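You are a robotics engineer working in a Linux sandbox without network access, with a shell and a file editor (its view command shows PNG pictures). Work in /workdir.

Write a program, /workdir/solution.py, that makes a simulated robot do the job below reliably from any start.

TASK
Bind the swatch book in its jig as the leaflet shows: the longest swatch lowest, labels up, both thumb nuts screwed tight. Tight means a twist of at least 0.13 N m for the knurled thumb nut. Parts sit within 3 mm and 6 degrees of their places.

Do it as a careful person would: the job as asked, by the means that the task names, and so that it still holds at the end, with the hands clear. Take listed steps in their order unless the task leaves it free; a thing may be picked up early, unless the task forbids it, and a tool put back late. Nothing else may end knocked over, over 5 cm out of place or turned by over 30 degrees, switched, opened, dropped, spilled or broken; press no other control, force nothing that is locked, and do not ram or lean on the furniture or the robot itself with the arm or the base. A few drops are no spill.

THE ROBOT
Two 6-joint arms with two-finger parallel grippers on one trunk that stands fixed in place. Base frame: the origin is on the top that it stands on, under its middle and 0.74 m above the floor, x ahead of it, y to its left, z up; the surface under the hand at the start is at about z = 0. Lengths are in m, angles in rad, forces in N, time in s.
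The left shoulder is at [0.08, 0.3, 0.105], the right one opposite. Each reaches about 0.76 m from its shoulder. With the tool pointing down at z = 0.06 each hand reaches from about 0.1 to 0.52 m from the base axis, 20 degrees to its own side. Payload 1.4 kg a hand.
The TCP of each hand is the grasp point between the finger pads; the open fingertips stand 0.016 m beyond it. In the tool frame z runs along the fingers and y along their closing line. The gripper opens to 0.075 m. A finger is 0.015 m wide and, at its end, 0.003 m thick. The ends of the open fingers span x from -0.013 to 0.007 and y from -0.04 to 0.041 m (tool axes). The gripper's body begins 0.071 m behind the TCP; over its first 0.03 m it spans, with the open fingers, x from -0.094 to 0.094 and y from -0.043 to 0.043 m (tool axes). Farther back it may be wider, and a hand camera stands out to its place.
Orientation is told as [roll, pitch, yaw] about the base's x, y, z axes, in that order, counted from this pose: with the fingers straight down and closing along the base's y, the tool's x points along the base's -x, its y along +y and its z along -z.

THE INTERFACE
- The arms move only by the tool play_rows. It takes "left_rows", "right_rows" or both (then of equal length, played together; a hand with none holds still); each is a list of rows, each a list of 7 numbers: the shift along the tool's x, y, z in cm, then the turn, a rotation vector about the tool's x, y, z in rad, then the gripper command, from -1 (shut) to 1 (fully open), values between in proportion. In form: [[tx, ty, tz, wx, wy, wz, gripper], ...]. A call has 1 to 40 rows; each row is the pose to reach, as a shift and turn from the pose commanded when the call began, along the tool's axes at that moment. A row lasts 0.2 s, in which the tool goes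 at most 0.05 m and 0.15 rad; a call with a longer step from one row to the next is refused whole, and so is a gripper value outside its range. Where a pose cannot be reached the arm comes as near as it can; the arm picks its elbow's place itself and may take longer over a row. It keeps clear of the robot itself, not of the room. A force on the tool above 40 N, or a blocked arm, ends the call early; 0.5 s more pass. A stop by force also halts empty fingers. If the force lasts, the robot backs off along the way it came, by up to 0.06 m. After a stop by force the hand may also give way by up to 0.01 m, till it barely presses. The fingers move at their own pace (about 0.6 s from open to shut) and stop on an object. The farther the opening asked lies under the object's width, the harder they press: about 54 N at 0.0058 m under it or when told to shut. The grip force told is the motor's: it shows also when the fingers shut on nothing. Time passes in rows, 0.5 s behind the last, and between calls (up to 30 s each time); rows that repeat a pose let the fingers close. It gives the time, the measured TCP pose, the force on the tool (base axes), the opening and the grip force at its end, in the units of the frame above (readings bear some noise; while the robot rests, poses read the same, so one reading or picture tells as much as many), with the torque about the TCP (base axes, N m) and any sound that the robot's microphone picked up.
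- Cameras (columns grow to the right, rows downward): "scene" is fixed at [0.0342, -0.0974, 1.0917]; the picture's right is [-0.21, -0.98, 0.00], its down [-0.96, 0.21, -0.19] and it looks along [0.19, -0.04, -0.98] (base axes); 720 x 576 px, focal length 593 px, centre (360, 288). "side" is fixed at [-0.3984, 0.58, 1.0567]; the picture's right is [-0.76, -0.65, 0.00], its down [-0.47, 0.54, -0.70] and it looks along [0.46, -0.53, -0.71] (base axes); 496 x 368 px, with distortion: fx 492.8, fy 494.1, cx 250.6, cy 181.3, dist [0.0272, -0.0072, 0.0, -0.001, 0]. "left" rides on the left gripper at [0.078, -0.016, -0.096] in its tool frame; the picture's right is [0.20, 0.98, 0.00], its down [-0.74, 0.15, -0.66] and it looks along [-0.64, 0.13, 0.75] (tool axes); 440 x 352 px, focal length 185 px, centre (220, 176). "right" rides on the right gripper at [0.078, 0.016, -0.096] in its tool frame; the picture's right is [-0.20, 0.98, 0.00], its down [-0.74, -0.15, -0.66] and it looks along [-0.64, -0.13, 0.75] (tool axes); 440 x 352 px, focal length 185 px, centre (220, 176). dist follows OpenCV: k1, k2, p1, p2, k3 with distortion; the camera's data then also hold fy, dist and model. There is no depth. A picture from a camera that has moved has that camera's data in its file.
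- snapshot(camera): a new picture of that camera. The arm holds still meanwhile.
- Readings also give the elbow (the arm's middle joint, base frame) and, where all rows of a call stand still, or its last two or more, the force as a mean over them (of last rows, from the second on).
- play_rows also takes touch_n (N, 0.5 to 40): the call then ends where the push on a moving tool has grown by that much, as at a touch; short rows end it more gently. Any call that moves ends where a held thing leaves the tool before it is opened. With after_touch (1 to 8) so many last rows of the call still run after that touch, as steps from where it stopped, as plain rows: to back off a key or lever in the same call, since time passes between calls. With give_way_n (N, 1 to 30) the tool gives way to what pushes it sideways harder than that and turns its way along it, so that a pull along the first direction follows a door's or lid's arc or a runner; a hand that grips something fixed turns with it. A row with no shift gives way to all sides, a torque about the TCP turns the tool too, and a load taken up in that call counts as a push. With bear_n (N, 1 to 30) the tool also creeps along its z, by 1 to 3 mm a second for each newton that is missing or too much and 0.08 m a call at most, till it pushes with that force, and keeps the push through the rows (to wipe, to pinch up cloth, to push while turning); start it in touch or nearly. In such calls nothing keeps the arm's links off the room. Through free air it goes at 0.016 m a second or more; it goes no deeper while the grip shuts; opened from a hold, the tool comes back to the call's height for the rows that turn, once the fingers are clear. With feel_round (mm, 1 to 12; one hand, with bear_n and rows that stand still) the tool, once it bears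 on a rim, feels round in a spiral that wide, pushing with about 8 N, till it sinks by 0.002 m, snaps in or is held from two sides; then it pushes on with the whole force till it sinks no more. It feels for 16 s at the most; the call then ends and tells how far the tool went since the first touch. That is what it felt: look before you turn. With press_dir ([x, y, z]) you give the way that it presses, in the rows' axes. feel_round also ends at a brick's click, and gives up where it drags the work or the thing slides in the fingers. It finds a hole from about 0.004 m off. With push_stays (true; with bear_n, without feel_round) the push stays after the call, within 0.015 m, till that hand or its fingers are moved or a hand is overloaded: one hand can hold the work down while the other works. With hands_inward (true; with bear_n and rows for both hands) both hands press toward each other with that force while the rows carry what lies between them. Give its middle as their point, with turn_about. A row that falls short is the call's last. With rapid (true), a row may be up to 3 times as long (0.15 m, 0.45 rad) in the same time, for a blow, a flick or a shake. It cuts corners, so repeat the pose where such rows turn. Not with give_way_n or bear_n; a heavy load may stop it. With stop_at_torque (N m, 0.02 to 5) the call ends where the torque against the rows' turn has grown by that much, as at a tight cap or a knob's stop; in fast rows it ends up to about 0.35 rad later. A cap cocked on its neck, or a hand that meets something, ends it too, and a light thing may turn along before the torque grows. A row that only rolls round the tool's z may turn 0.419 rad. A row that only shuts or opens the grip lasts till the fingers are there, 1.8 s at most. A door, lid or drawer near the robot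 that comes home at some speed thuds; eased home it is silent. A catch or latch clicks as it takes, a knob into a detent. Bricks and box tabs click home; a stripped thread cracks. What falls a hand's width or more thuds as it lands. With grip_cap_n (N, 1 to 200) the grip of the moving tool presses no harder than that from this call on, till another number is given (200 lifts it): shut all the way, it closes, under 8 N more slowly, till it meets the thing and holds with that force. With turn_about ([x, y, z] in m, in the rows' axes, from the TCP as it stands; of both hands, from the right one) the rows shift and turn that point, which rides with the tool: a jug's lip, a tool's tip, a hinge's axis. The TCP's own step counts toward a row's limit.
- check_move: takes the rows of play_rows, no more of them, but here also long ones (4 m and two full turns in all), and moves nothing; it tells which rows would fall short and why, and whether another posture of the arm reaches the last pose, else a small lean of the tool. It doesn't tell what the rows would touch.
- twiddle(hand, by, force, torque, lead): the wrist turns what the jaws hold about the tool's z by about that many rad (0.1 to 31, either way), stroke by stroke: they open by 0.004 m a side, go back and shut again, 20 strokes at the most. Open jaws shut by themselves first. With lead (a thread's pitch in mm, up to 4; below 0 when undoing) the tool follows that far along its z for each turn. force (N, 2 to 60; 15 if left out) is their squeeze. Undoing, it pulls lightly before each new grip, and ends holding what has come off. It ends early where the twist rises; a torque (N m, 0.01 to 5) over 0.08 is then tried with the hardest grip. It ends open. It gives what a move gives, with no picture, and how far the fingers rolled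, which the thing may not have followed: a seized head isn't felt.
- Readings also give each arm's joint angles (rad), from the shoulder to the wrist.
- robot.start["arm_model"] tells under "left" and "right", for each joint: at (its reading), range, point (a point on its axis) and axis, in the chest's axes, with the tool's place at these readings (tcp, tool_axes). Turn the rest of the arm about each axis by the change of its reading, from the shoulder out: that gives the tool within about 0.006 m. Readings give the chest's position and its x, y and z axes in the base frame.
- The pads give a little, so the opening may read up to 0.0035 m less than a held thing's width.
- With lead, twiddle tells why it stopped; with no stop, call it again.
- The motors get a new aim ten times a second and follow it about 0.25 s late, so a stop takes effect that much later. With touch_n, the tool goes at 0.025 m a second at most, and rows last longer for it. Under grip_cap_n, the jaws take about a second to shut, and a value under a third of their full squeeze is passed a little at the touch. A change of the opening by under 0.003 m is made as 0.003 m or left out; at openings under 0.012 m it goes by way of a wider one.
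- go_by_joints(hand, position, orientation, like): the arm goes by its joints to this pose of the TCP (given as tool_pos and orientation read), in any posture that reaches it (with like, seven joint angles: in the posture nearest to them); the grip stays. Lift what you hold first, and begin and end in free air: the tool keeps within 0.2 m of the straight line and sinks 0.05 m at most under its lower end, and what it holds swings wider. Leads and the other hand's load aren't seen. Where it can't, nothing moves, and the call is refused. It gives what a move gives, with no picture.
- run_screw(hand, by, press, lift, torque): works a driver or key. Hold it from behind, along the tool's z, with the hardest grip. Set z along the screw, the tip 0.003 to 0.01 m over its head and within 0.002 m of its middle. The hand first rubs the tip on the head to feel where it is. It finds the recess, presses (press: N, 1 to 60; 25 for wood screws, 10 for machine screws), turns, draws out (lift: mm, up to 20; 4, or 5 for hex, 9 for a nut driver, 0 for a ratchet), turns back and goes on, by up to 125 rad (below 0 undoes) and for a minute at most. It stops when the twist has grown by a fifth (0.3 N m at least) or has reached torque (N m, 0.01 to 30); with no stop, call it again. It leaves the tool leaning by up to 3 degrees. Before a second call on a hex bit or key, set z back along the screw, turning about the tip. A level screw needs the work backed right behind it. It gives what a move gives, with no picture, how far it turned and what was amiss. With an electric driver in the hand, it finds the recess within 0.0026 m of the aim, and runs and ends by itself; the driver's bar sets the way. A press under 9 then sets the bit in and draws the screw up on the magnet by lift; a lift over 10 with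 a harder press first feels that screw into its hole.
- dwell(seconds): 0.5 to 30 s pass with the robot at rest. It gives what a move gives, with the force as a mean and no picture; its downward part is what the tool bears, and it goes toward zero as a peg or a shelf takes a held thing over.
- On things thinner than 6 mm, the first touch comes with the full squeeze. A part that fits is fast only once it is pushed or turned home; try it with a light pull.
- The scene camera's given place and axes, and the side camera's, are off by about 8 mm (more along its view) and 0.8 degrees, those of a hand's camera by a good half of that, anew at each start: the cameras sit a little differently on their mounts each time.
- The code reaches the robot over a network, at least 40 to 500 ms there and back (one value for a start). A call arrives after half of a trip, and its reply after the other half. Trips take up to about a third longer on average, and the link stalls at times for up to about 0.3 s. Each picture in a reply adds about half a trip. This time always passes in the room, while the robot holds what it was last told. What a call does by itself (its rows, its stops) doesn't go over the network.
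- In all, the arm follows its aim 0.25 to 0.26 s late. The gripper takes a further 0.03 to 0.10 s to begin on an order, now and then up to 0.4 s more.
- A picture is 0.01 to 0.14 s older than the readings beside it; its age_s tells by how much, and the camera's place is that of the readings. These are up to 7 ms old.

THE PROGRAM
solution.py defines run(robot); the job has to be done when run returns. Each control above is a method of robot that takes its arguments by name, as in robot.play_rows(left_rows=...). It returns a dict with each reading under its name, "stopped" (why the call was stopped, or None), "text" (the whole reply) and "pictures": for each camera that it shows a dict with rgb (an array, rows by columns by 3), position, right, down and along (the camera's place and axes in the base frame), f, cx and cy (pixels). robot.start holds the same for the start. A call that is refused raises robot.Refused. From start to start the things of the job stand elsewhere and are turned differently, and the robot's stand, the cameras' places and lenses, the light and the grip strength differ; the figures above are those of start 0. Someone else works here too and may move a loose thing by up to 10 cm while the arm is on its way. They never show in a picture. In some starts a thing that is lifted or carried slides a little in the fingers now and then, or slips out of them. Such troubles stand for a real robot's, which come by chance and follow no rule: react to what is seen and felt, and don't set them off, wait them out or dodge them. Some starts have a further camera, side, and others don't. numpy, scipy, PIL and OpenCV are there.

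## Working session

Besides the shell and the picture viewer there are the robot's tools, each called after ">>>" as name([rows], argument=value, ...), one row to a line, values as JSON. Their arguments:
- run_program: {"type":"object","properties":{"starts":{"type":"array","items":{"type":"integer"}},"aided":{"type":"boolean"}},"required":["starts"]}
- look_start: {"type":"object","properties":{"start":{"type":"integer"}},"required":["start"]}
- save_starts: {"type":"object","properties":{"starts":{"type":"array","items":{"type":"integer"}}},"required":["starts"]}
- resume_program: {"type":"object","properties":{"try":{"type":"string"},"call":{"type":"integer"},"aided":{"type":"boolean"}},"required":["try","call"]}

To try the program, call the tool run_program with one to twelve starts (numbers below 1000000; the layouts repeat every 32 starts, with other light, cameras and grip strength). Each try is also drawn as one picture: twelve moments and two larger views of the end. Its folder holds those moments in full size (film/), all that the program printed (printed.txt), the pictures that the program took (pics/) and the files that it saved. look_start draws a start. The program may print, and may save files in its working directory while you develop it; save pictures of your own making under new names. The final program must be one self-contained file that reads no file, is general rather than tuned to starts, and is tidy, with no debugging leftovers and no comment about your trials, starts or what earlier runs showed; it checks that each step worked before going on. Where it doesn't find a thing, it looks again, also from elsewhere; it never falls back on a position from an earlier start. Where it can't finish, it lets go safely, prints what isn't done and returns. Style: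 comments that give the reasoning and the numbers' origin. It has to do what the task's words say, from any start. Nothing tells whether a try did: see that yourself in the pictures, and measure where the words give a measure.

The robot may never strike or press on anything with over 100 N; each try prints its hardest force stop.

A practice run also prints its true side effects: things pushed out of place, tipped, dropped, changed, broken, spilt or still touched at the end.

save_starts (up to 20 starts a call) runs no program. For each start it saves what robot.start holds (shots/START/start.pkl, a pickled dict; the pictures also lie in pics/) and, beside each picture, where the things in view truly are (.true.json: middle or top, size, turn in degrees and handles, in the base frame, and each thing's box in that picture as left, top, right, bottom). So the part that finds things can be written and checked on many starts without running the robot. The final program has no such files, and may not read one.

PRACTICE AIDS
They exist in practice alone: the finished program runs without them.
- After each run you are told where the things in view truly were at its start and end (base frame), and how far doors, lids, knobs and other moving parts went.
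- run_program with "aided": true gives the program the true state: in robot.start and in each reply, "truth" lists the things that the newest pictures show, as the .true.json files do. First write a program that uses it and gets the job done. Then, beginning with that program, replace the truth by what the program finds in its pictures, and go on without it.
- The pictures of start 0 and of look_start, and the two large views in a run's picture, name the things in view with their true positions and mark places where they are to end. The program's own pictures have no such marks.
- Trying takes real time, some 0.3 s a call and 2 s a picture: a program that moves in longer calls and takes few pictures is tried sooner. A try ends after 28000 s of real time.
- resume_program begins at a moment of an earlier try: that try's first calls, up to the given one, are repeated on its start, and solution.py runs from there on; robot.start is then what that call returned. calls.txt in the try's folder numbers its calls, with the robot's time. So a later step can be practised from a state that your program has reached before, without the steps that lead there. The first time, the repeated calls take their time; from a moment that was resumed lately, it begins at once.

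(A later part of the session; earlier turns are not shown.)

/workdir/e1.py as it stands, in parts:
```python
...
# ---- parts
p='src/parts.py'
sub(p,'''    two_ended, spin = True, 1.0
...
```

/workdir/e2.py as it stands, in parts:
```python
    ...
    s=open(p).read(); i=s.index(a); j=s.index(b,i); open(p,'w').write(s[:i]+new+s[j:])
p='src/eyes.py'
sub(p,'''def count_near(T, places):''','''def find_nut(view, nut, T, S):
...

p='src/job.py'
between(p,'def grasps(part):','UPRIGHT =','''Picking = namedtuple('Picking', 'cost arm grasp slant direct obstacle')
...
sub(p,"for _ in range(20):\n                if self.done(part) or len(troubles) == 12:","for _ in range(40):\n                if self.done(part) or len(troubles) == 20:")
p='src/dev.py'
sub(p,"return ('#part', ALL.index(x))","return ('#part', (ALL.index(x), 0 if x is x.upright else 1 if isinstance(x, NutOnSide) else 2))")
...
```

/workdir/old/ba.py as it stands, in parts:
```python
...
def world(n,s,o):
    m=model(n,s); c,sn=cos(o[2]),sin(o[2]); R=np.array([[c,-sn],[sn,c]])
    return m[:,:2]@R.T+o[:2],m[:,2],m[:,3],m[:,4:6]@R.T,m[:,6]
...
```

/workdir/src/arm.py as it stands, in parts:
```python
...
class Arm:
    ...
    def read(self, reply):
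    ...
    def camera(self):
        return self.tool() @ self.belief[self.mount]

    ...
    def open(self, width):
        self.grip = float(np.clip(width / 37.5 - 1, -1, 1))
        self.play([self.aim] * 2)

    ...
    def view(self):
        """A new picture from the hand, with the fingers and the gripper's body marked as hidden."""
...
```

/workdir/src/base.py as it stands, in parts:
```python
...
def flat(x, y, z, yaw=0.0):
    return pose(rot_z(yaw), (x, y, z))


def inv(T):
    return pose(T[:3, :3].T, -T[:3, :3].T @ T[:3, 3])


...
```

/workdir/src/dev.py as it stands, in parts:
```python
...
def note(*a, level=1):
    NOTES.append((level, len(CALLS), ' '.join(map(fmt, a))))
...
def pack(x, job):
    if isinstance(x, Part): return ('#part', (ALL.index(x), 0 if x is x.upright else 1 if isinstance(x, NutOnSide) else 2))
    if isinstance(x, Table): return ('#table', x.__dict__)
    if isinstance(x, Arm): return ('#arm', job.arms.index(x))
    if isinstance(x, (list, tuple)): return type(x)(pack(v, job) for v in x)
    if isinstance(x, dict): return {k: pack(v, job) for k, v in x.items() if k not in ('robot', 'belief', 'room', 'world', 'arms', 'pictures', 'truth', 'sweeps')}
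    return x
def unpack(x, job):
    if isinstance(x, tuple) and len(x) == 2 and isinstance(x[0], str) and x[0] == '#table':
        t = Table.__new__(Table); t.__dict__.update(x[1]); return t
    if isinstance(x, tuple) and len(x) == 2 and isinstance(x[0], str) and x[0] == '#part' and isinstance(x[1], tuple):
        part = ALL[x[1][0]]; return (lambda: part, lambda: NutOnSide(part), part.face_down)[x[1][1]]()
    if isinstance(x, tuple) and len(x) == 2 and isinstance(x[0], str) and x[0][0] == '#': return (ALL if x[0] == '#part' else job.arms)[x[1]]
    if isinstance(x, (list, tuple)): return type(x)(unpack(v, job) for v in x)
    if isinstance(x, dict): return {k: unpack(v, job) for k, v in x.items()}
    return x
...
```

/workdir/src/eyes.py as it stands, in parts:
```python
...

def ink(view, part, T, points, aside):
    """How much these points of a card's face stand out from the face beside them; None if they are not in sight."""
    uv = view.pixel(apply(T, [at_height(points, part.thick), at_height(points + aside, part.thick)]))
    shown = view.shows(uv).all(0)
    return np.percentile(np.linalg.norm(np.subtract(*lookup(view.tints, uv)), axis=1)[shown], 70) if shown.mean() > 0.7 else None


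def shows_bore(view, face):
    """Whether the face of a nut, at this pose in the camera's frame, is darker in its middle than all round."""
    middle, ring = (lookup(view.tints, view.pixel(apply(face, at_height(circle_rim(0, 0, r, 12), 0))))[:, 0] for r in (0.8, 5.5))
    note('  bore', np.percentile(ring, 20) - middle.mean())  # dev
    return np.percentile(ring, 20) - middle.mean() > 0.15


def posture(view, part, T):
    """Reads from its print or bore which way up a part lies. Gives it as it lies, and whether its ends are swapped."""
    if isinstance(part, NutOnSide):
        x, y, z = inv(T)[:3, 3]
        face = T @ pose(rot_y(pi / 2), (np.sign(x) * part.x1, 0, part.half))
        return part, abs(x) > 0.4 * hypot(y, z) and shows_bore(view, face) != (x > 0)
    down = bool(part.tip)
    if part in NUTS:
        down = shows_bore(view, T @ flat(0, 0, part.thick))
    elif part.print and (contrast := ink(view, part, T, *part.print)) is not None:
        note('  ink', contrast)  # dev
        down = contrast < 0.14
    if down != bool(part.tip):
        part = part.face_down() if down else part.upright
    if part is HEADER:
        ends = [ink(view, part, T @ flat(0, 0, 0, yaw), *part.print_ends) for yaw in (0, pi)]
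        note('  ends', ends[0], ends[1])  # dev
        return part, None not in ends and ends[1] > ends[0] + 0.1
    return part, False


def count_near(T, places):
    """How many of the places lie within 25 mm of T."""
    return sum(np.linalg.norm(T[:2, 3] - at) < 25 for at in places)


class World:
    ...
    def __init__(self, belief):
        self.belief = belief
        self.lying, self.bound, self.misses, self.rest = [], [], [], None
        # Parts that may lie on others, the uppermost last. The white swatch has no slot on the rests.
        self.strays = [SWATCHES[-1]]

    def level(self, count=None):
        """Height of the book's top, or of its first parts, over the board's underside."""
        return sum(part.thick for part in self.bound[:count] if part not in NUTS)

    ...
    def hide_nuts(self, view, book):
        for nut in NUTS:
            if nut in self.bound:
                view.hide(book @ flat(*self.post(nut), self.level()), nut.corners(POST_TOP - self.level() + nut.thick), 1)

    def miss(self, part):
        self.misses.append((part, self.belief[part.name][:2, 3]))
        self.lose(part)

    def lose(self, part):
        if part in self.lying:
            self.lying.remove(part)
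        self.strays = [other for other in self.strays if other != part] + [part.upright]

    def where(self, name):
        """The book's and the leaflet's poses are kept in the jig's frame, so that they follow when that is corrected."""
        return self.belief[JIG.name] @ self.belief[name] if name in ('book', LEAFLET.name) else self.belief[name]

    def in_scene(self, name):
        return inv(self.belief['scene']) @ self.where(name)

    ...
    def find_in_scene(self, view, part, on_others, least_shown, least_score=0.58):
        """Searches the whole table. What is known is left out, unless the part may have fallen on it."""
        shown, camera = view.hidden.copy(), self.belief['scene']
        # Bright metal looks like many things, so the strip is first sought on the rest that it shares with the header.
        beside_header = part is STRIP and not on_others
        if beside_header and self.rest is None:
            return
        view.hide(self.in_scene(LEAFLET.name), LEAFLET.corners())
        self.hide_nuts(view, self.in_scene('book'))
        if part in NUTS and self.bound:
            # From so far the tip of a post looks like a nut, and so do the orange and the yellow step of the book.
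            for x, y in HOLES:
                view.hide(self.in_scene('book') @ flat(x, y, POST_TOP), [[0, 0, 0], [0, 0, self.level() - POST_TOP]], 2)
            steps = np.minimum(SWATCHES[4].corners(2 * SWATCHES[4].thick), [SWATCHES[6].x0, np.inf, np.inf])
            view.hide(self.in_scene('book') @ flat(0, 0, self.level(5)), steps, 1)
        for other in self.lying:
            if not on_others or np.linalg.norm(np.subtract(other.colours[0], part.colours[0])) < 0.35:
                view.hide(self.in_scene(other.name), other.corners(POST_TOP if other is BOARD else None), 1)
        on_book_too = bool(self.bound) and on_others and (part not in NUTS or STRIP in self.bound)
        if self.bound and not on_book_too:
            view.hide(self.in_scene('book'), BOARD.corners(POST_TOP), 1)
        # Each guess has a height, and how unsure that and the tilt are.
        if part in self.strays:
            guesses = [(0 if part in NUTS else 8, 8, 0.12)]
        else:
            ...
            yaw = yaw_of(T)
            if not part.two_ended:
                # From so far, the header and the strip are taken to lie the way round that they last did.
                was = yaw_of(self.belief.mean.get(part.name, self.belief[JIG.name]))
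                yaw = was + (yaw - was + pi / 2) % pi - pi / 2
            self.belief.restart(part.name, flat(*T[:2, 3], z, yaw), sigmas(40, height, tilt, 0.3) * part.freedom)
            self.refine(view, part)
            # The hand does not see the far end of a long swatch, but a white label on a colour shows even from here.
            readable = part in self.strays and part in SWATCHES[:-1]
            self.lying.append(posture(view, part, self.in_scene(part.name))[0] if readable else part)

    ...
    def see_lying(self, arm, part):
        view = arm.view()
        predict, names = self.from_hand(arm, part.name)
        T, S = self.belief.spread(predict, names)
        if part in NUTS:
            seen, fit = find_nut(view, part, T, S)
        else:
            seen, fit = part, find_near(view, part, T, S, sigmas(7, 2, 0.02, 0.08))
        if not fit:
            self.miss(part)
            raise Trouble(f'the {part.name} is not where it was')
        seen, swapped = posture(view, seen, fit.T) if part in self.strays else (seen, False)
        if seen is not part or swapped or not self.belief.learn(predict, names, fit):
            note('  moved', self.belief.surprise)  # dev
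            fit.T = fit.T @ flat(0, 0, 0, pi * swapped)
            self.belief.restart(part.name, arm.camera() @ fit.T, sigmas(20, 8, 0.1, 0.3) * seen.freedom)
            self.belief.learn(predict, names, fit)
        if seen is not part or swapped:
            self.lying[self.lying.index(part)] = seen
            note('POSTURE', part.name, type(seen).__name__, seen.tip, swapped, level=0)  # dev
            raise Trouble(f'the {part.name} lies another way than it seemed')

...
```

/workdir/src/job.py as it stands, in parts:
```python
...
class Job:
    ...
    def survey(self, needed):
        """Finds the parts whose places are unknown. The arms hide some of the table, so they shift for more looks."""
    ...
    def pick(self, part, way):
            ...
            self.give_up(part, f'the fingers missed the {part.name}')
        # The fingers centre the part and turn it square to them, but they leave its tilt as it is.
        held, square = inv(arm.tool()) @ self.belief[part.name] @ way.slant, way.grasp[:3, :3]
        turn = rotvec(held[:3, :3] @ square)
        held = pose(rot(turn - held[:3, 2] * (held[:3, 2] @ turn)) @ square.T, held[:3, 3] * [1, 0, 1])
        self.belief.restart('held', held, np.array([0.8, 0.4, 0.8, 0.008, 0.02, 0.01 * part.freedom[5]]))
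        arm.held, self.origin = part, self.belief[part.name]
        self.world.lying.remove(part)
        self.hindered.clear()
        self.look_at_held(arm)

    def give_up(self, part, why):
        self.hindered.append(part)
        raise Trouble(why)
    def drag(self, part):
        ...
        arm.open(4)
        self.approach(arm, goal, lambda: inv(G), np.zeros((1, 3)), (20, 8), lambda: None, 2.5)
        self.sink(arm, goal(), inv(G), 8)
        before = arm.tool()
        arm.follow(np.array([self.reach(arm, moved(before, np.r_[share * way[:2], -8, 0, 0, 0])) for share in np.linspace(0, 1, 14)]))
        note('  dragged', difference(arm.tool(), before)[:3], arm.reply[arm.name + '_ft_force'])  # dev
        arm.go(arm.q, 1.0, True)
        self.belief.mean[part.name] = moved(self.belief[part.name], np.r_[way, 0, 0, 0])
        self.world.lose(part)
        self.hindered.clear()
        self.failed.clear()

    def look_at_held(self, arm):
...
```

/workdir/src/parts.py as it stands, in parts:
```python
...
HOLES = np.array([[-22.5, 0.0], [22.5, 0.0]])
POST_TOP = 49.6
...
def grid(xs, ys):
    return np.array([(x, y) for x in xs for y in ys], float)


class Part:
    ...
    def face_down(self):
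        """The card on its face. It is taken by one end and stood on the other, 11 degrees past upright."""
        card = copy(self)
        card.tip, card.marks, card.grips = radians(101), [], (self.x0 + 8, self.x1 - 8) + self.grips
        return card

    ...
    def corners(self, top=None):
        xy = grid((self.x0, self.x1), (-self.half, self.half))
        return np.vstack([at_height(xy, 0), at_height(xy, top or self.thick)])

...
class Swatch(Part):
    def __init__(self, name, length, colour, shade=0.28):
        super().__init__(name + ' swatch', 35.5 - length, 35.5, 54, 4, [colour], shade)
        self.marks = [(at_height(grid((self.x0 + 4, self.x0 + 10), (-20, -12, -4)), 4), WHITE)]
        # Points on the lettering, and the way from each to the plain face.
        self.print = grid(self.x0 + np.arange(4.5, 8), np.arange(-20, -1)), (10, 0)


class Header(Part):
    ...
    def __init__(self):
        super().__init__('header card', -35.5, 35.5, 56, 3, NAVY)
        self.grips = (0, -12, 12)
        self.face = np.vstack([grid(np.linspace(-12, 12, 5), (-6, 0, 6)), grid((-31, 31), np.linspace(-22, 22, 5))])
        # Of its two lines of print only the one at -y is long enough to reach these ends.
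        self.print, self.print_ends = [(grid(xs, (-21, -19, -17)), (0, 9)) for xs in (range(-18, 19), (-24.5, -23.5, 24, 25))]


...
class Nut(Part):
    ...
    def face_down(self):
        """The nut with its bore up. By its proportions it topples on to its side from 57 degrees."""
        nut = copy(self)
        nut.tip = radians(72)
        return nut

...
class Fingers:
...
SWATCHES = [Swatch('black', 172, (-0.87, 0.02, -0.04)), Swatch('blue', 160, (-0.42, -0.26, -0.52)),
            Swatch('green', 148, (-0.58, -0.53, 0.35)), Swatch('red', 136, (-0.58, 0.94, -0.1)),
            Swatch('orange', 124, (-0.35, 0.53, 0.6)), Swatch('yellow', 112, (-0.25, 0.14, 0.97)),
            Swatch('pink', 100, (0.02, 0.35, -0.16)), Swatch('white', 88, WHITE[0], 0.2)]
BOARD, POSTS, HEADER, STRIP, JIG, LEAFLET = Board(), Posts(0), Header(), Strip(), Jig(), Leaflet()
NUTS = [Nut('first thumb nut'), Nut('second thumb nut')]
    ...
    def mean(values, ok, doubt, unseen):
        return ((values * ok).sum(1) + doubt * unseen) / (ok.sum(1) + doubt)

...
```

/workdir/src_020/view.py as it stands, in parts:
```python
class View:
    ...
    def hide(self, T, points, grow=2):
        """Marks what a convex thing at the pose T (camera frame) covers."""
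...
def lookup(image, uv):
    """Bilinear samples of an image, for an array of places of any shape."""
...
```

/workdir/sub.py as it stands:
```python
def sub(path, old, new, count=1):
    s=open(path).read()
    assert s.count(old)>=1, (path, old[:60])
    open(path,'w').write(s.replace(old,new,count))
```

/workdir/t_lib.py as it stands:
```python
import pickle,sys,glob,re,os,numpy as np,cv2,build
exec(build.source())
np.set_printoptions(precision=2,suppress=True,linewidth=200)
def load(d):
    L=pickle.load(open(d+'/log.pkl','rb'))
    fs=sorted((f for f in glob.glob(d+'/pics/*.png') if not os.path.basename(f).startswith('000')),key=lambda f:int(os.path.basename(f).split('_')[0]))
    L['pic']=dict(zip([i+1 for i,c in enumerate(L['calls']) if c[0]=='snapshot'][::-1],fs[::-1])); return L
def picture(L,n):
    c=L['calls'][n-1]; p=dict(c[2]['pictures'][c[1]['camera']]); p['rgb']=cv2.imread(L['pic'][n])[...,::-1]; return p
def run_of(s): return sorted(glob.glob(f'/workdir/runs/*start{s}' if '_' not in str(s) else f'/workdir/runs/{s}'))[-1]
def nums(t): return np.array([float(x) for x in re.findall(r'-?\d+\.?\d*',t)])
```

View /workdir/v/a.png

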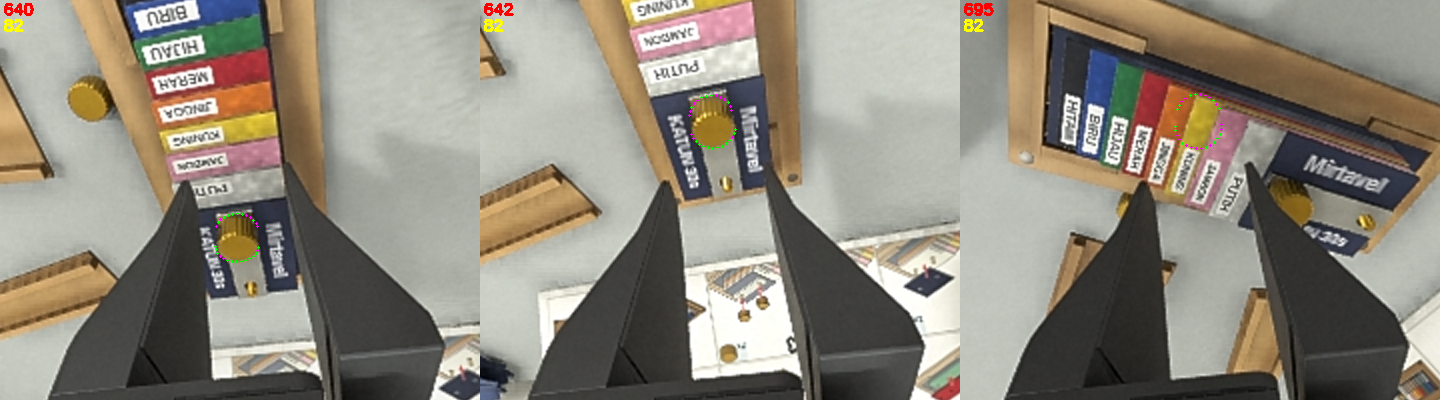

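```bash
cd /workdir && cat > e3.py <<'E'
from sub import sub
def between(p,a,b,new):
    s=open(p).read(); i=s.index(a); j=s.index(b,i); open(p,'w').write(s[:i]+new+s[j:])
p='src/eyes.py'
sub(p,"axis=1)[shown], 70) if","axis=1)[shown], 90) if")
between(p,"    down = bool(part.tip)","def count_near",'''    if part in NUTS:
        return part.face_down() if not part.tip and shows_bore(view, T @ flat(0, 0, part.thick)) else part, False
    # Print stands out by 0.23 or more, the cloth's weave by 0.14 at most. Black on white blurs away from 165 mm on.
    if part.print and not part.tip and (not part.pale or T[2, 3] < 165):
        contrast = ink(view, part, T, *part.print)
        note('  ink', contrast)  # dev
        if contrast is not None and contrast < 0.18:
            return part.face_down(), False
    if part is HEADER:
        ends = [ink(view, part, T @ flat(0, 0, 0, yaw), *part.print_ends) for yaw in (0, pi)]
        note('  ends', ends[0], ends[1])  # dev
        return part, None not in ends and ends[1] > ends[0] + 0.1
    return part, False


''')
sub(p,"        self.lying, self.bound, self.misses, self.rest = [], [], [], None\n","        self.lying, self.bound, self.misses, self.lost, self.rest = [], [], [], set(), None\n")
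sub(p,"            self.lying.remove(part)\n        self.strays","            self.lying.remove(part)\n        self.lost.add(part)\n        self.strays")
between(p,"        if part in NUTS and self.bound:\n            # From so far","        for other in self.lying:\n            if not on_others","""        if part in NUTS:
            self.hide_brass(view, self.in_scene('book'))
""")
sub(p,"    def miss(self, part):",'''    def hide_brass(self, view, book):
        """Leaves out what could be taken for a loose nut: the posts, their nuts and the book's orange and yellow steps."""
        self.hide_nuts(view, book)
        for x, y in HOLES if self.bound else ():
            view.hide(book @ flat(x, y, POST_TOP), [[0, 0, 0], [0, 0, self.level() - POST_TOP]], 2)
        if SWATCHES[5] in self.bound:
            steps = np.minimum(SWATCHES[4].corners(2 * SWATCHES[4].thick), [SWATCHES[6].x0, np.inf, np.inf])
            view.hide(book @ flat(0, 0, self.level(5)), steps, 1)

    def miss(self, part):''')
sub(p,"        self.hide_nuts(view, self.in_scene('book'))\n        if part in NUTS:","        if part in NUTS:")
sub(p,"        if part in NUTS:\n            seen, fit = find_nut","        if part in NUTS:\n            self.hide_brass(view, inv(arm.camera()) @ self.where('book'))\n            seen, fit = find_nut")
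sub(p,"readable = part in self.strays and part in SWATCHES[:-1]","readable = part in self.lost and part in SWATCHES")
sub(p,"posture(view, seen, fit.T) if part in self.strays else","posture(view, seen, fit.T) if part in self.lost else")
p='src/job.py'
sub(p,"""        self.world.lose(part)
        self.hindered.clear()
        self.failed.clear()
""","""        self.hindered.clear()
        self.failed.clear()
        self.world.lose(part)
        self.survey(part.upright)
""")
sub('src/dev.py',"    if isinstance(x, (list, tuple)): return type(x)(pack","    if isinstance(x, (list, tuple, set)): return type(x)(pack")
sub('src/dev.py',"    if isinstance(x, (list, tuple)): return type(x)(unpack","    if isinstance(x, (list, tuple, set)): return type(x)(unpack")
E
python e3.py; cat > x_flip.py <<'E'

FAKED = set()
plain_advance = Job.advance
def advance(self, wanted):
    w = self.world
    if wanted not in FAKED and wanted in w.lying and wanted not in (BOARD, STRIP):
        FAKED.add(wanted); w.lying[w.lying.index(wanted)] = wanted.face_down(); note('FAKE', wanted.name, level=0)
    return plain_advance(self, wanted)
Job.advance = advance
E
python build.py resume 020_start83 9 x_flip.py; cat o1.txt | tail -12; sed -n '/def survey/,/nowhere/p' src/job.py | grep -n needed
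```

```text
resume at call 322
2239 lines
72 header 0.88 e0.79 0.06 | 0.88 e0.86 0.04 | 0.87 e0.84 0.03 | 0.88 e0.84 0.04
72 first  0.0 SIDE yaw0 0.0 NONE @473 | 0.0 SIDE yaw0 0.0 NONE @503
73 white  0.31 | 0.28 | 0.30 | 0.35
73 header 0.87 e0.84 0.05 | 0.91 e0.89 0.07 | 0.87 e0.87 0.05
73 first  1.0 b-0.02 | 0.0 NONE @603 | 1.0 b-0.06 | 1.0 b-0.04 | 0.9 b-0.06 | 0.9 b-0.08
73 second 1.0 b-0.08 | 0.9 b-0.12 | 1.0 b-0.09
76 white  0.14 DOWN | 0.17 | 0.18
76 header 0.86 e0.83 0.04 | 0.90 e0.83 0.04 | 0.90 e0.77 0.03 | 0.90 e0.83 0.08 | 0.87 eNone 0.05 | 0.94 e0.84 0.03 | 0.90 e0.85 0.10 | 0.92 e0.86 0.07 | 0.92 e0.86 0.09 | 0.92 e0.84 0.09 | 0.94 e0.74 0.07 | 0.93 e0.87 0.07 | 0.85 e0.83 0.06 | 0.93 e0.85 0.06 | 0.93 e0.84 0.04 | 0.94 e0.83 0.06 | 0.94 e0.86 0.07 | 0.94 e0.87 0.05 | 0.91 e0.86 0.10 | 0.95 e0.88 0.08 | 0.97 e0.81 0.09 | 0.97 e0.80 0.08 | 0.94 e0.91 0.07 | 0.83 e0.85 0.08 |  | 0.90 e0.87 0.09 | 0.86 e0.78 0.07 | 0.90 e0.84 0.06 | 0.93 e0.85 0.09 | 0.90 e0.80 0.04 | 0.91 e0.81 0.04 | 0.91 e0.84 0.04 | 0.89 e0.86 0.06 | 0.92 e0.76 0.08 | 0.92 e0.83 0.10 | 0.91 e0.78 0.08 | 0.92 e0.84 0.08 | 0.91 e0.83 0.08 | 0.94 e0.87 0.08 | 0.85 e0.75 0.07 | 0.88 e0.64 0.10 | 0.85 e0.72 0.13 | 0.94 e0.86 0.09 | 0.95 e0.71 0.08 | 0.94 e0.85 0.09 | 0.92 e0.77 0.07 | 0.94 e0.76 0.07 | 0.93 e0.71 0.07
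77 white  0.15 | 0.20 | 0.24
77 header 0.94 e0.88 0.03 | 0.95 e0.89 0.03 | 0.94 e0.90 0.04
77 first  1.0 b-0.12 | 1.0 b-0.09 | 0.9 b0.00 | 0.9 b-0.07
77 second 1.0 b-0.02 | 0.0 NONE @645 | 1.0 b-0.03 | 1.0 b0.01 | 1.0 b-0.02 | 1.0 b-0.11
1:    def survey(self, needed):
15:            if needed not in world.lying and bearing != PARKED:
17:                world.lose(needed)
18:                world.find_in_scene(view, needed, True, least_shown, 0.58 if least_shown else 0.42)
21:            if needed in world.lying:
23:        raise Trouble(f'the {needed.name} is nowhere to be seen')
```

```bash
cd /workdir && python - <<'E'
from sub import sub
p='src/parts.py'
sub(p,'''        # Points on the lettering, and the way from each to the plain face.
        self.print = grid(self.x0 + np.arange(4.5, 8), np.arange(-20, -1)), (10, 0)
''','''        # Points on the label, the way from there to the plain face, and the share of them that has to stand out.
        self.print = grid(self.x0 + np.arange(4.5, 8), np.arange(-20, -1)), (10, 0), 0.1 if self.pale else 0.5
''')
sub(p,"[(grid(xs, (-21, -19, -17)), (0, 9)) for xs in (range(-18, 19), (-24.5, -23.5, 24, 25))]","[(grid(xs, (-21, -19, -17)), (0, 9), 0.3)\n                                       for xs in (range(-18, 19), (-24.5, -23.5, 24, 25))]")
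p='src/eyes.py'
sub(p,"def ink(view, part, T, points, aside):","def ink(view, part, T, points, aside, share):")
sub(p,"    return np.percentile(np.linalg.norm(np.subtract(*lookup(view.tints, uv)), axis=1)[shown], 90) if shown.mean() > 0.7 else None","    if shown.mean() < 0.7:\n        return None\n    return np.quantile(np.linalg.norm(np.subtract(*lookup(view.tints, uv)), axis=1)[shown], 1 - share)")
E
python build.py resume 020_start83 9 x_flip.py
```

```text
resume at call 322
2242 lines
```

>>> resume_program(try="020_start83", call=322, aided=true)

```text
start 83: the program ran to its end; ended at 2809 s after 957 calls; force stops 0; side effects: none; picture: runs/022_start83/film.png
truly, at the start (base frame, m): back board middle [0.432, 0.4, 0.025], turned -9.0 degrees; black swatch card middle [0.153, -0.065, 0.014], turned -98.0 degrees; blue swatch card middle [0.25, 0.431, 0.014], turned -98.0 degrees; green swatch card middle [0.272, 0.599, 0.014], turned -98.0 degrees; red swatch card middle [0.176, 0.104, 0.014], turned -98.0 degrees; orange swatch card middle [0.261, 0.515, 0.014], turned -98.0 degrees; yellow swatch card middle [0.142, -0.149, 0.014], turned -98.0 degrees; pink swatch card middle [0.238, 0.346, 0.014], turned -98.0 degrees; white swatch card middle [0.317, 0.203, 0.012], turned -53.0 degrees; header card middle [0.382, 0.023, 0.014], turned -124.0 degrees; binding strip middle [0.338, -0.044, 0.014], turned -124.0 degrees; knurled thumb nut middle [0.285, -0.236, 0.007], turned 34.0 degrees; knurled thumb nut middle [0.299, -0.154, 0.007], turned -22.0 degrees; binding leaflet middle [0.601, 0.181, 0.133], turned -93.0 degrees; folded blue t-shirt middle [0.605, -0.26, 0.031], turned 3.0 degrees; folded blue t-shirt middle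 [0.603, -0.253, 0.01], turned 3.0 degrees
truly, at the end (base frame, m): back board middle [0.301, 0.2, 0.035], turned -90.0 degrees; black swatch card middle [0.291, 0.201, 0.016], turned -91.0 degrees; blue swatch card middle [0.298, 0.2, 0.02], turned -90.0 degrees; green swatch card middle [0.303, 0.2, 0.024], turned -91.0 degrees; red swatch card middle [0.309, 0.199, 0.028], turned -91.0 degrees; orange swatch card middle [0.315, 0.199, 0.032], turned -91.0 degrees; yellow swatch card middle [0.321, 0.201, 0.036], turned -91.0 degrees; pink swatch card middle [0.327, 0.2, 0.04], turned -91.0 degrees; white swatch card middle [0.334, 0.2, 0.044], turned -91.0 degrees; header card middle [0.342, 0.199, 0.047], turned -91.0 degrees; binding strip middle [0.342, 0.2, 0.051], turned -91.0 degrees; knurled thumb nut middle [0.365, 0.199, 0.059], turned 50.0 degrees; knurled thumb nut middle [0.32, 0.2, 0.059], turned -61.0 degrees
None
calls 957 troubles 19 []
```

```bash
cd /workdir && cat > story.py <<'E'
"""story.py start [from to] : level-0 notes with the true pose of the part concerned"""
from t_lib import *
L=load(run_of(sys.argv[1])); C=L['calls']; a,b=(map(int,sys.argv[2:4]) if len(sys.argv)>3 else (0,10**6)); last=None
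for l,n,t in L['notes']:
    if l or not a<=n<=b or t.startswith(('TURN','SHORT')): continue
    key=next((k for k in ('board','black','blue','green','red','orange','yellow','pink','white','header','strip','nut') if k in t),last); last=key
    tr=next((c[2]['truth'] for c in C[max(n-1,0):] if c[0]=='snapshot' and any(key and key in x['name'] and 'shirt' not in x['name'] for x in c[2].get('truth',[]))),[])
    s=' '.join(f"({','.join(str(round(v*1e3)) for v in x['centre'])} y{x['yaw']:.0f} t{x.get('tilt')})" for x in tr if key in x['name'] and 'shirt' not in x['name'])
    print(n,t.replace('thumb ','').replace(' swatch','')[:112],s if not t.startswith('PUT') else '')
E
python story.py 83
```

```text
0 FAKE header card (382,23,14 y-124 t0)
4 TROUBLE there is no room to lay down the header card (382,23,14 y-124 t0)
5 TROUBLE there is no room to lay down the header card (382,23,14 y-124 t0)
6 DRAG header card left [11.2 48.7 -0.00] (382,23,14 y-124 t0)
24 PICK header card left cost 2.4 G -12.0 -0.00 flip False (394,62,12 y-123 t23)
35 TROUBLE the header card is not where it was (394,62,12 y-123 t23)
39 PICK header card left cost 4.4 G -4.1 -20.0 flip False (394,62,12 y-123 t23)
52 TROUBLE the header card is not where it was (394,62,12 y-123 t23)
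56 PICK header card left cost 5.7 G 12.0 -0.00 flip False (394,62,12 y-123 t23)
69 TROUBLE the header card is not where it was (394,62,12 y-123 t23)
73 PICK header card left cost 6.0 G -14.1 -10.0 flip False (394,62,12 y-123 t23)
86 TROUBLE the header card is not where it was (394,62,12 y-123 t23)
91 PICK header card right cost 6.9 G 12.0 0.00 slant False tip False spot [280.0 80.0 -1.83] (394,62,12 y-123 t23)
97 TROUBLE the header card is not where it was (394,62,12 y-123 t23)
102 PICK header card right cost 8.2 G -16.1 20.0 slant False tip False spot [260.0 60.0 -0.26] (394,62,12 y-123 t23)
108 TROUBLE there is no room for the fingers beside the header card (394,62,12 y-123 t23)
108 PICK header card left cost 2.6 G -2.1 -10.0 flip False (394,62,12 y-123 t23)
142 PUT header card [0.06 -0.46 -0.44 0.02 0.57 0.19] 
147 PICK binding strip left cost 0.00 G 0.00 -0.00 flip False (338,-43,14 y-124 t0)
186 PUT binding strip [-0.79 -0.49 -1.39 1.02 0.40 -0.17] 
191 FAKE first nut (285,-236,7 y34 t0) (299,-154,7 y-22 t0)
197 PICK first nut left cost 2.5 G -7.1 36.0 slant False tip True spot [420.0 340.0 1.57] (285,-236,7 y34 t0) (299,-154,7 y-22 t0)
228 PICK first nut left cost 0.09 G 0.00 -0.00 flip False (285,-236,7 y34 t0) (433,335,10 y0 t90)
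250 POSTURE first nut NutOnSide 1.05 False (285,-236,7 y34 t0) (433,335,10 y0 t90)
250 TROUBLE the first nut lies another way than it seemed (285,-236,7 y34 t0) (433,335,10 y0 t90)
254 PICK first nut left cost 0.63 G -4.1 20.0 slant False tip True spot [460.0 440.0 2.1] (285,-236,7 y34 t0) (433,335,10 y0 t90)
268 TROUBLE the first nut is not to be seen in the fingers (285,-236,7 y34 t0) (433,335,10 y0 t90)
285 PICK first nut left cost 2.5 G -4.1 20.0 slant False tip True spot [340.0 320.0 1.31] (285,-236,7 y34 t0) (433,335,10 y0 t90)
300 TROUBLE the left arm was stopped: stopped in row 2 (left hand): the held thing left the tool; the commanded pose (308,200,28 y-90 t0)
307 PICK first nut left cost 4.4 G -4.1 20.0 slant False tip True spot [460.0 440.0 2.1] (285,-236,7 y34 t0) (432,319,10 y11 t90)
321 TROUBLE the first nut is not to be seen in the fingers (285,-236,7 y34 t0) (432,319,10 y11 t90)
338 PICK first nut left cost 2.1 G -4.1 20.0 slant False tip True spot [460.0 440.0 2.1] (285,-236,7 y34 t0) (432,319,10 y11 t90)
351 TROUBLE the first nut is not to be seen in the fingers (285,-236,7 y34 t0) (433,319,10 y11 t90)
368 PICK first nut left cost 4.3 G -4.1 20.0 slant True tip True spot [440.0 400.0 2.1] (285,-236,7 y34 t0) (434,320,10 y11 t90)
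382 TROUBLE the first nut is not to be seen in the fingers (285,-236,7 y34 t0) (433,320,10 y11 t90)
399 PICK first nut left cost 4.5 G -4.1 20.0 slant False tip True spot [340.0 320.0 1.31] (285,-236,7 y34 t0) (431,319,10 y11 t90)
405 POSTURE first nut NutOnSide 1.05 True (285,-236,7 y34 t0) (431,319,10 y11 t90)
405 TROUBLE the first nut lies another way than it seemed (285,-236,7 y34 t0) (431,319,10 y11 t90)
409 PICK first nut left cost 6.6 G -4.1 20.0 slant True tip True spot [340.0 320.0 1.31] (285,-236,7 y34 t0) (431,319,10 y11 t90)
423 TROUBLE the first nut is not to be seen in the fingers (285,-236,7 y34 t0) (429,318,10 y10 t91)
440 PICK first nut left cost 7.4 G -4.1 20.0 slant True tip True spot [440.0 400.0 2.1] (285,-236,7 y34 t0) (427,320,10 y11 t90)
454 TROUBLE the first nut is not to be seen in the fingers (285,-236,7 y34 t0) (428,320,10 y11 t90)
471 PICK first nut left cost 7.9 G -4.1 20.0 slant True tip True spot [340.0 320.0 1.31] (285,-236,7 y34 t0) (430,320,10 y11 t90)
500 PICK first nut left cost 0.09 G 0.00 -0.00 flip False (285,-236,7 y34 t0) (352,323,7 y-139 t0)
533 TROUBLE the left arm was stopped: stopped in row 4 (left hand): the held thing left the tool; the commanded pose (308,200,28 y-90 t0)
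554 PICK first nut left cost 0.09 G 0.00 -0.00 flip True (285,-236,7 y34 t0) (356,321,7 y-143 t0)
615 PUT first nut 0.00 0.00 1.84 [0.92 -1.15 -1.76] 
701 FAKE second nut (285,-236,7 y34 t0) (320,200,59 y-61 t0)
707 PICK second nut left cost 2.5 G 0.00 36.0 slant False tip True spot [420.0 340.0 3.1] (285,-236,7 y34 t0) (320,200,59 y-61 t0)
738 PICK second nut left cost 0.13 G 0.00 -0.00 flip False (430,336,10 y-179 t90) (320,200,59 y-61 t0)
760 POSTURE second nut NutOnSide 1.05 False (430,336,10 y-179 t90) (320,200,59 y-61 t0)
760 TROUBLE the second nut lies another way than it seemed (430,336,10 y-179 t90) (320,200,59 y-61 t0)
764 PICK second nut left cost 0.61 G -4.1 20.0 slant False tip True spot [460.0 440.0 2.1] (430,336,10 y-179 t90) (320,200,59 y-61 t0)
799 PICK second nut left cost 0.13 G 0.00 -0.00 flip True (466,442,7 y68 t0) (320,200,59 y-61 t0)
852 PUT second nut 0.00 0.00 1.76 [0.24 -1.29 -2.8] 
```

```bash
cd /workdir && wc -l src/*.py && cat src/base.py src/view.py
```

```text
   240 src/arm.py
   125 src/base.py
    75 src/belief.py
    66 src/collect.py
    57 src/dev.py
   331 src/eyes.py
   739 src/job.py
   432 src/parts.py
   121 src/room.py
   108 src/view.py
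  2294 total
from collections import namedtuple
from contextlib import suppress
from copy import copy
from math import acos, asin, atan2, cos, hypot, pi, radians, sin

import cv2
import numpy as np
from scipy.spatial.transform import Rotation


def rot_x(a):
    c, s = cos(a), sin(a)
    return np.array([[1, 0, 0], [0, c, -s], [0, s, c]])


def rot_y(a):
    c, s = cos(a), sin(a)
    return np.array([[c, 0, s], [0, 1, 0], [-s, 0, c]])


def rot_z(a):
    c, s = cos(a), sin(a)
    return np.array([[c, -s, 0], [s, c, 0], [0, 0, 1]])


def rot(vector):
    return cv2.Rodrigues(np.asarray(vector, float))[0]


def rotvec(R):
    return Rotation.from_matrix(R).as_rotvec()


def pose(R=None, p=(0, 0, 0)):
    T = np.eye(4)
    if R is not None:
        T[:3, :3] = R
    T[:3, 3] = p
    return T


def flat(x, y, z, yaw=0.0):
    return pose(rot_z(yaw), (x, y, z))


def inv(T):
    return pose(T[:3, :3].T, -T[:3, :3].T @ T[:3, 3])


def apply(T, points):
    return np.asarray(points, float) @ T[:3, :3].T + T[:3, 3]


def moved(T, d):
    """T shifted by d[:3] and turned about its own origin by d[3:], both in the outer axes."""
    return pose(rot(d[3:]) @ T[:3, :3], T[:3, 3] + d[:3])


def raised(T, dz):
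    return pose(T[:3, :3], T[:3, 3] + [0, 0, dz])


def difference(A, B):
    """The d for which moved(B, d) is A."""
    return np.r_[A[:3, 3] - B[:3, 3], rotvec(A[:3, :3] @ B[:3, :3].T)]


def yaw_of(T):
    return atan2(T[1, 0], T[0, 0])


def wrap(a):
    return (a + pi) % (2 * pi) - pi


DOWN = np.diag([-1.0, 1.0, -1.0])
FLANGE = np.array([[0, 0, 1.0], [0, 1, 0], [-1, 0, 0]])
UPPER, FORE, BEND, LINK = 264.0, hypot(245, 60), atan2(60, 245), 74.0
TCP = np.array([44.0, 0.0, 166.3])
LOW = np.array([-2.58, -1.536, -1.536, -1.536, -1.536, -2.059])
HIGH = np.array([2.58, 2.059, 1.483, 1.536, 1.536, 2.059])


def chain(side, q):
    """Axis and place of each joint, and the tool's pose."""
    R = rot_z(q[0])
    axes, places = [R[:, 2], R[:, 1], R[:, 1], R[:, 1]], [np.array([60.0, 300.0 * side, 105.0])]
    places.append(places[-1] + 20 * R[:, 0])
    R = R @ rot_y(q[1])
    places.append(places[-1] + UPPER * R[:, 2])
    R = R @ rot_y(q[2])
    places.append(places[-1] + R @ [245.0, 0.0, 60.0])
    R = R @ rot_y(q[3])
    places += [places[-1] + LINK * R[:, 0]] * 2
    axes.append(R[:, 2])
    R = R @ rot_z(q[4]) @ rot_x(q[5])
    axes.append(R[:, 0])
    R = R @ FLANGE
    return np.array(axes), np.array(places), pose(R, places[-1] + R @ TCP)


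def forward(side, q):
    return chain(side, q)[2]


def inverse(side, T):
    """Joint angles for a tool pose, elbow up, ranges not checked; None if it is too far."""
    R = T[:3, :3]
    w = T[:3, 3] - R @ TCP - [60, 300 * side, 105]
    q0 = atan2(w[1], w[0])
    L = rot_z(-q0) @ R @ FLANGE.T
    pitch = atan2(-L[2, 0], L[0, 0])
    r, z = hypot(w[0], w[1]) - 20 - LINK * cos(pitch), w[2] + LINK * sin(pitch)
    d = hypot(r, z)
    if not 50 < d < UPPER + FORE - 1:
        return None
    up = atan2(z, r) + acos((UPPER ** 2 + d * d - FORE ** 2) / (2 * UPPER * d))
    q1 = pi / 2 - up
    q2 = BEND - atan2(z - UPPER * sin(up), r - UPPER * cos(up)) - q1
    return np.array([q0, q1, q2, pitch - q1 - q2, asin(np.clip(L[1, 0], -1, 1)), atan2(-L[1, 2], L[1, 1])])


def margin(q):
    """How far the joints are from the ends of their ranges."""
    return -1.0 if q is None else min((q - LOW).min(), (HIGH - q).min())


class View:
    """A picture with its camera, as an ideal pinhole."""

    def __init__(self, picture, greys):
        self.focal = np.array([picture['f'], picture.get('fy') or picture['f']])
        self.centre = np.array([picture['cx'], picture['cy']]) - 0.5
        self.rgb = np.asarray(picture['rgb'], np.float32)
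        self.hidden = np.zeros(self.rgb.shape[:2], np.uint8)
        if np.any(picture.get('dist')):
            K = np.array([[self.focal[0], 0, self.centre[0]], [0, self.focal[1], self.centre[1]], [0, 0, 1]])
            lens = np.array(picture['dist'], float)
            self.rgb = cv2.undistort(self.rgb, K, lens)
            self.hidden = (cv2.undistort(self.hidden + 255, K, lens) < 255).astype(np.uint8)
        self.hidden[:3] = self.hidden[-3:] = self.hidden[:, :3] = self.hidden[:, -3:] = 1
        axes = np.array([picture['right'], picture['down'], picture['along']]).T
        self.T = pose(Rotation.from_matrix(axes).as_matrix(), 1e3 * np.array(picture['position']))
        # The grey table fills most of the mid-bright, nearly colourless pixels: it is the white balance.
        pixels = self.rgb[::3, ::3].reshape(-1, 3)
        grey = (pixels.min(1) > 0.68 * pixels.max(1)) & (pixels.max(1) > 95)
        if grey.mean() > 0.1 or not greys:
            greys.append(np.median(pixels[grey] if grey.any() else pixels, axis=0))
        # Tints: brightness, red against green and green against blue, as logarithms taken against the table.
        logs = np.log(cv2.GaussianBlur(self.rgb, (0, 0), 0.6) / np.median(greys, axis=0) + 0.08)
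        self.tints = (logs @ np.array([[1 / 3, 1, 0], [1 / 3, -1, 1], [1 / 3, 0, -1]])).astype(np.float32)
        self.maps = {}
        self.trace = []  # dev

    def pixel(self, points):
        """Where points in the camera's frame show."""
        return points[..., :2] / np.maximum(points[..., 2:], 1.0) * self.focal + self.centre

    def shows(self, uv):
        h, w = self.hidden.shape
        return self.hidden[np.clip(uv[..., 1], 0, h - 1).astype(int), np.clip(uv[..., 0], 0, w - 1).astype(int)] == 0

    def sample(self, uv):
        return lookup(self.rgb, uv)

    def likeness(self, colours, shade):
        """Per pixel, near 1 for one of these tints. Shade and sheen thin a colour, so strong ones get more room."""
        key = (*colours, shade)
        if key not in self.maps:
            distance = np.inf
            for mean in np.array(colours, np.float32):
                spread = np.array([shade, 0.05 + 0.17 * abs(mean[1:]).max(), 0.06 + 0.2 * abs(mean[2])], np.float32)
                distance = np.minimum(distance, (((self.tints - mean) / spread) ** 2).sum(2))
            self.maps[key] = 1 / (1 + (distance / 4) ** 2)
        return self.maps[key]

    def busy(self):
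        """Per pixel, 1 within about 25 mm of a change of tint and 0 on the bare table."""
        if 'busy' not in self.maps:
            size = 2 * int(25 * self.focal[0] / max(self.T[2, 3], 100)) + 1
            window = np.ones((size, size), np.uint8)
            self.maps['busy'] = ((cv2.dilate(self.tints, window) - cv2.erode(self.tints, window)).max(2) > 0.2).astype(np.float32)
        return self.maps['busy']

    def hide(self, T, points, grow=2):
        """Marks what a convex thing at the pose T (camera frame) covers."""
        X = apply(T, points)
        if X[:, 2].max() < 10:
            return
        # Corners behind the lens are drawn forward along the thing till they are in front of it.
        front, behind = X[X[:, 2] >= 10], X[X[:, 2] < 10]
        cuts = [a + (b - a) * (a[2] - 10) / (a[2] - b[2]) for a in front for b in behind]
        hull = cv2.convexHull(np.round(self.pixel(np.array([*front, *cuts]))).astype(np.int32))
        cv2.fillConvexPoly(self.hidden, hull, 1)
        cv2.polylines(self.hidden, [hull], True, 1, 2 * grow + 1)


def lookup(image, uv):
    """Bilinear samples of an image, for an array of places of any shape."""
    places = np.asarray(uv, np.float32).reshape(-1, 2)
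    count = len(places)
    places = np.resize(places, (count // 1024 + 1, 1024, 2))
    values = cv2.remap(image, places, None, cv2.INTER_LINEAR, borderMode=cv2.BORDER_REPLICATE)
    return values.reshape((-1,) + image.shape[2:])[:count].reshape(np.shape(uv)[:-1] + image.shape[2:])


def find_edges(view, uv, normal, reach):
    """Offset of the colour step next to each point, along its normal, its strength and its bright side."""
    steps = np.arange(-reach - 2.5, reach + 2.6, 0.5)
    line = uv[:, None] + steps[:, None] * normal[:, None]
    along = normal[:, None, ::-1] * [-0.7, 0.7]
    profile = (view.sample(line - along) + view.sample(line) + view.sample(line + along)) / 3
    slope = np.linalg.norm(profile[:, 4:] - profile[:, :-4], axis=2)
    peak = (slope[:, 1:-1] >= slope[:, :-2]) & (slope[:, 1:-1] >= slope[:, 2:])
    # Among clear steps the nearest one wins, so that a stronger step further off does not capture the point.
    merit = peak * slope[:, 1:-1] / (slope[:, 1:-1] + 40) * np.exp(-0.5 * (steps[3:-3] / reach) ** 2)
    rows, best = np.arange(len(uv)), merit.argmax(1)
    strength = slope[rows, best + 1] * (merit.max(1) > 0)
    # Lenses blur in linear light, so the step's middle is found there.
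    window = np.clip(best[:, None] + np.arange(-2, 9), 0, len(steps) - 1)
    light = (profile[rows[:, None], window] / 255) ** 2.2
    before, after = light[:, :2].mean(1), light[:, -2:].mean(1)
    level = (light * ((after - before) / (after + before + 0.004) ** 2)[:, None]).sum(2)
    rise = level[:, 2:] - level[:, :-2]
    rise = np.maximum(rise - 0.35 * rise.max(1, keepdims=True), 0) + 1e-12
    bright = np.tanh(4 * (after - before).sum(1) / (after + before + 0.004).sum(1))
    return (rise * steps[window][:, 1:-1]).sum(1) / rise.sum(1), strength, bright


def nominal_mount(side):
    along = np.array([-0.6428, 0.1332 * side, 0.7544])
    right = np.array([along[1], -along[0], 0]) / hypot(*along[:2])
    return pose(Rotation.from_matrix(np.array([right, np.cross(along, right), along]).T).as_matrix(), (78.2, -16.2 * side, -96.5))
```

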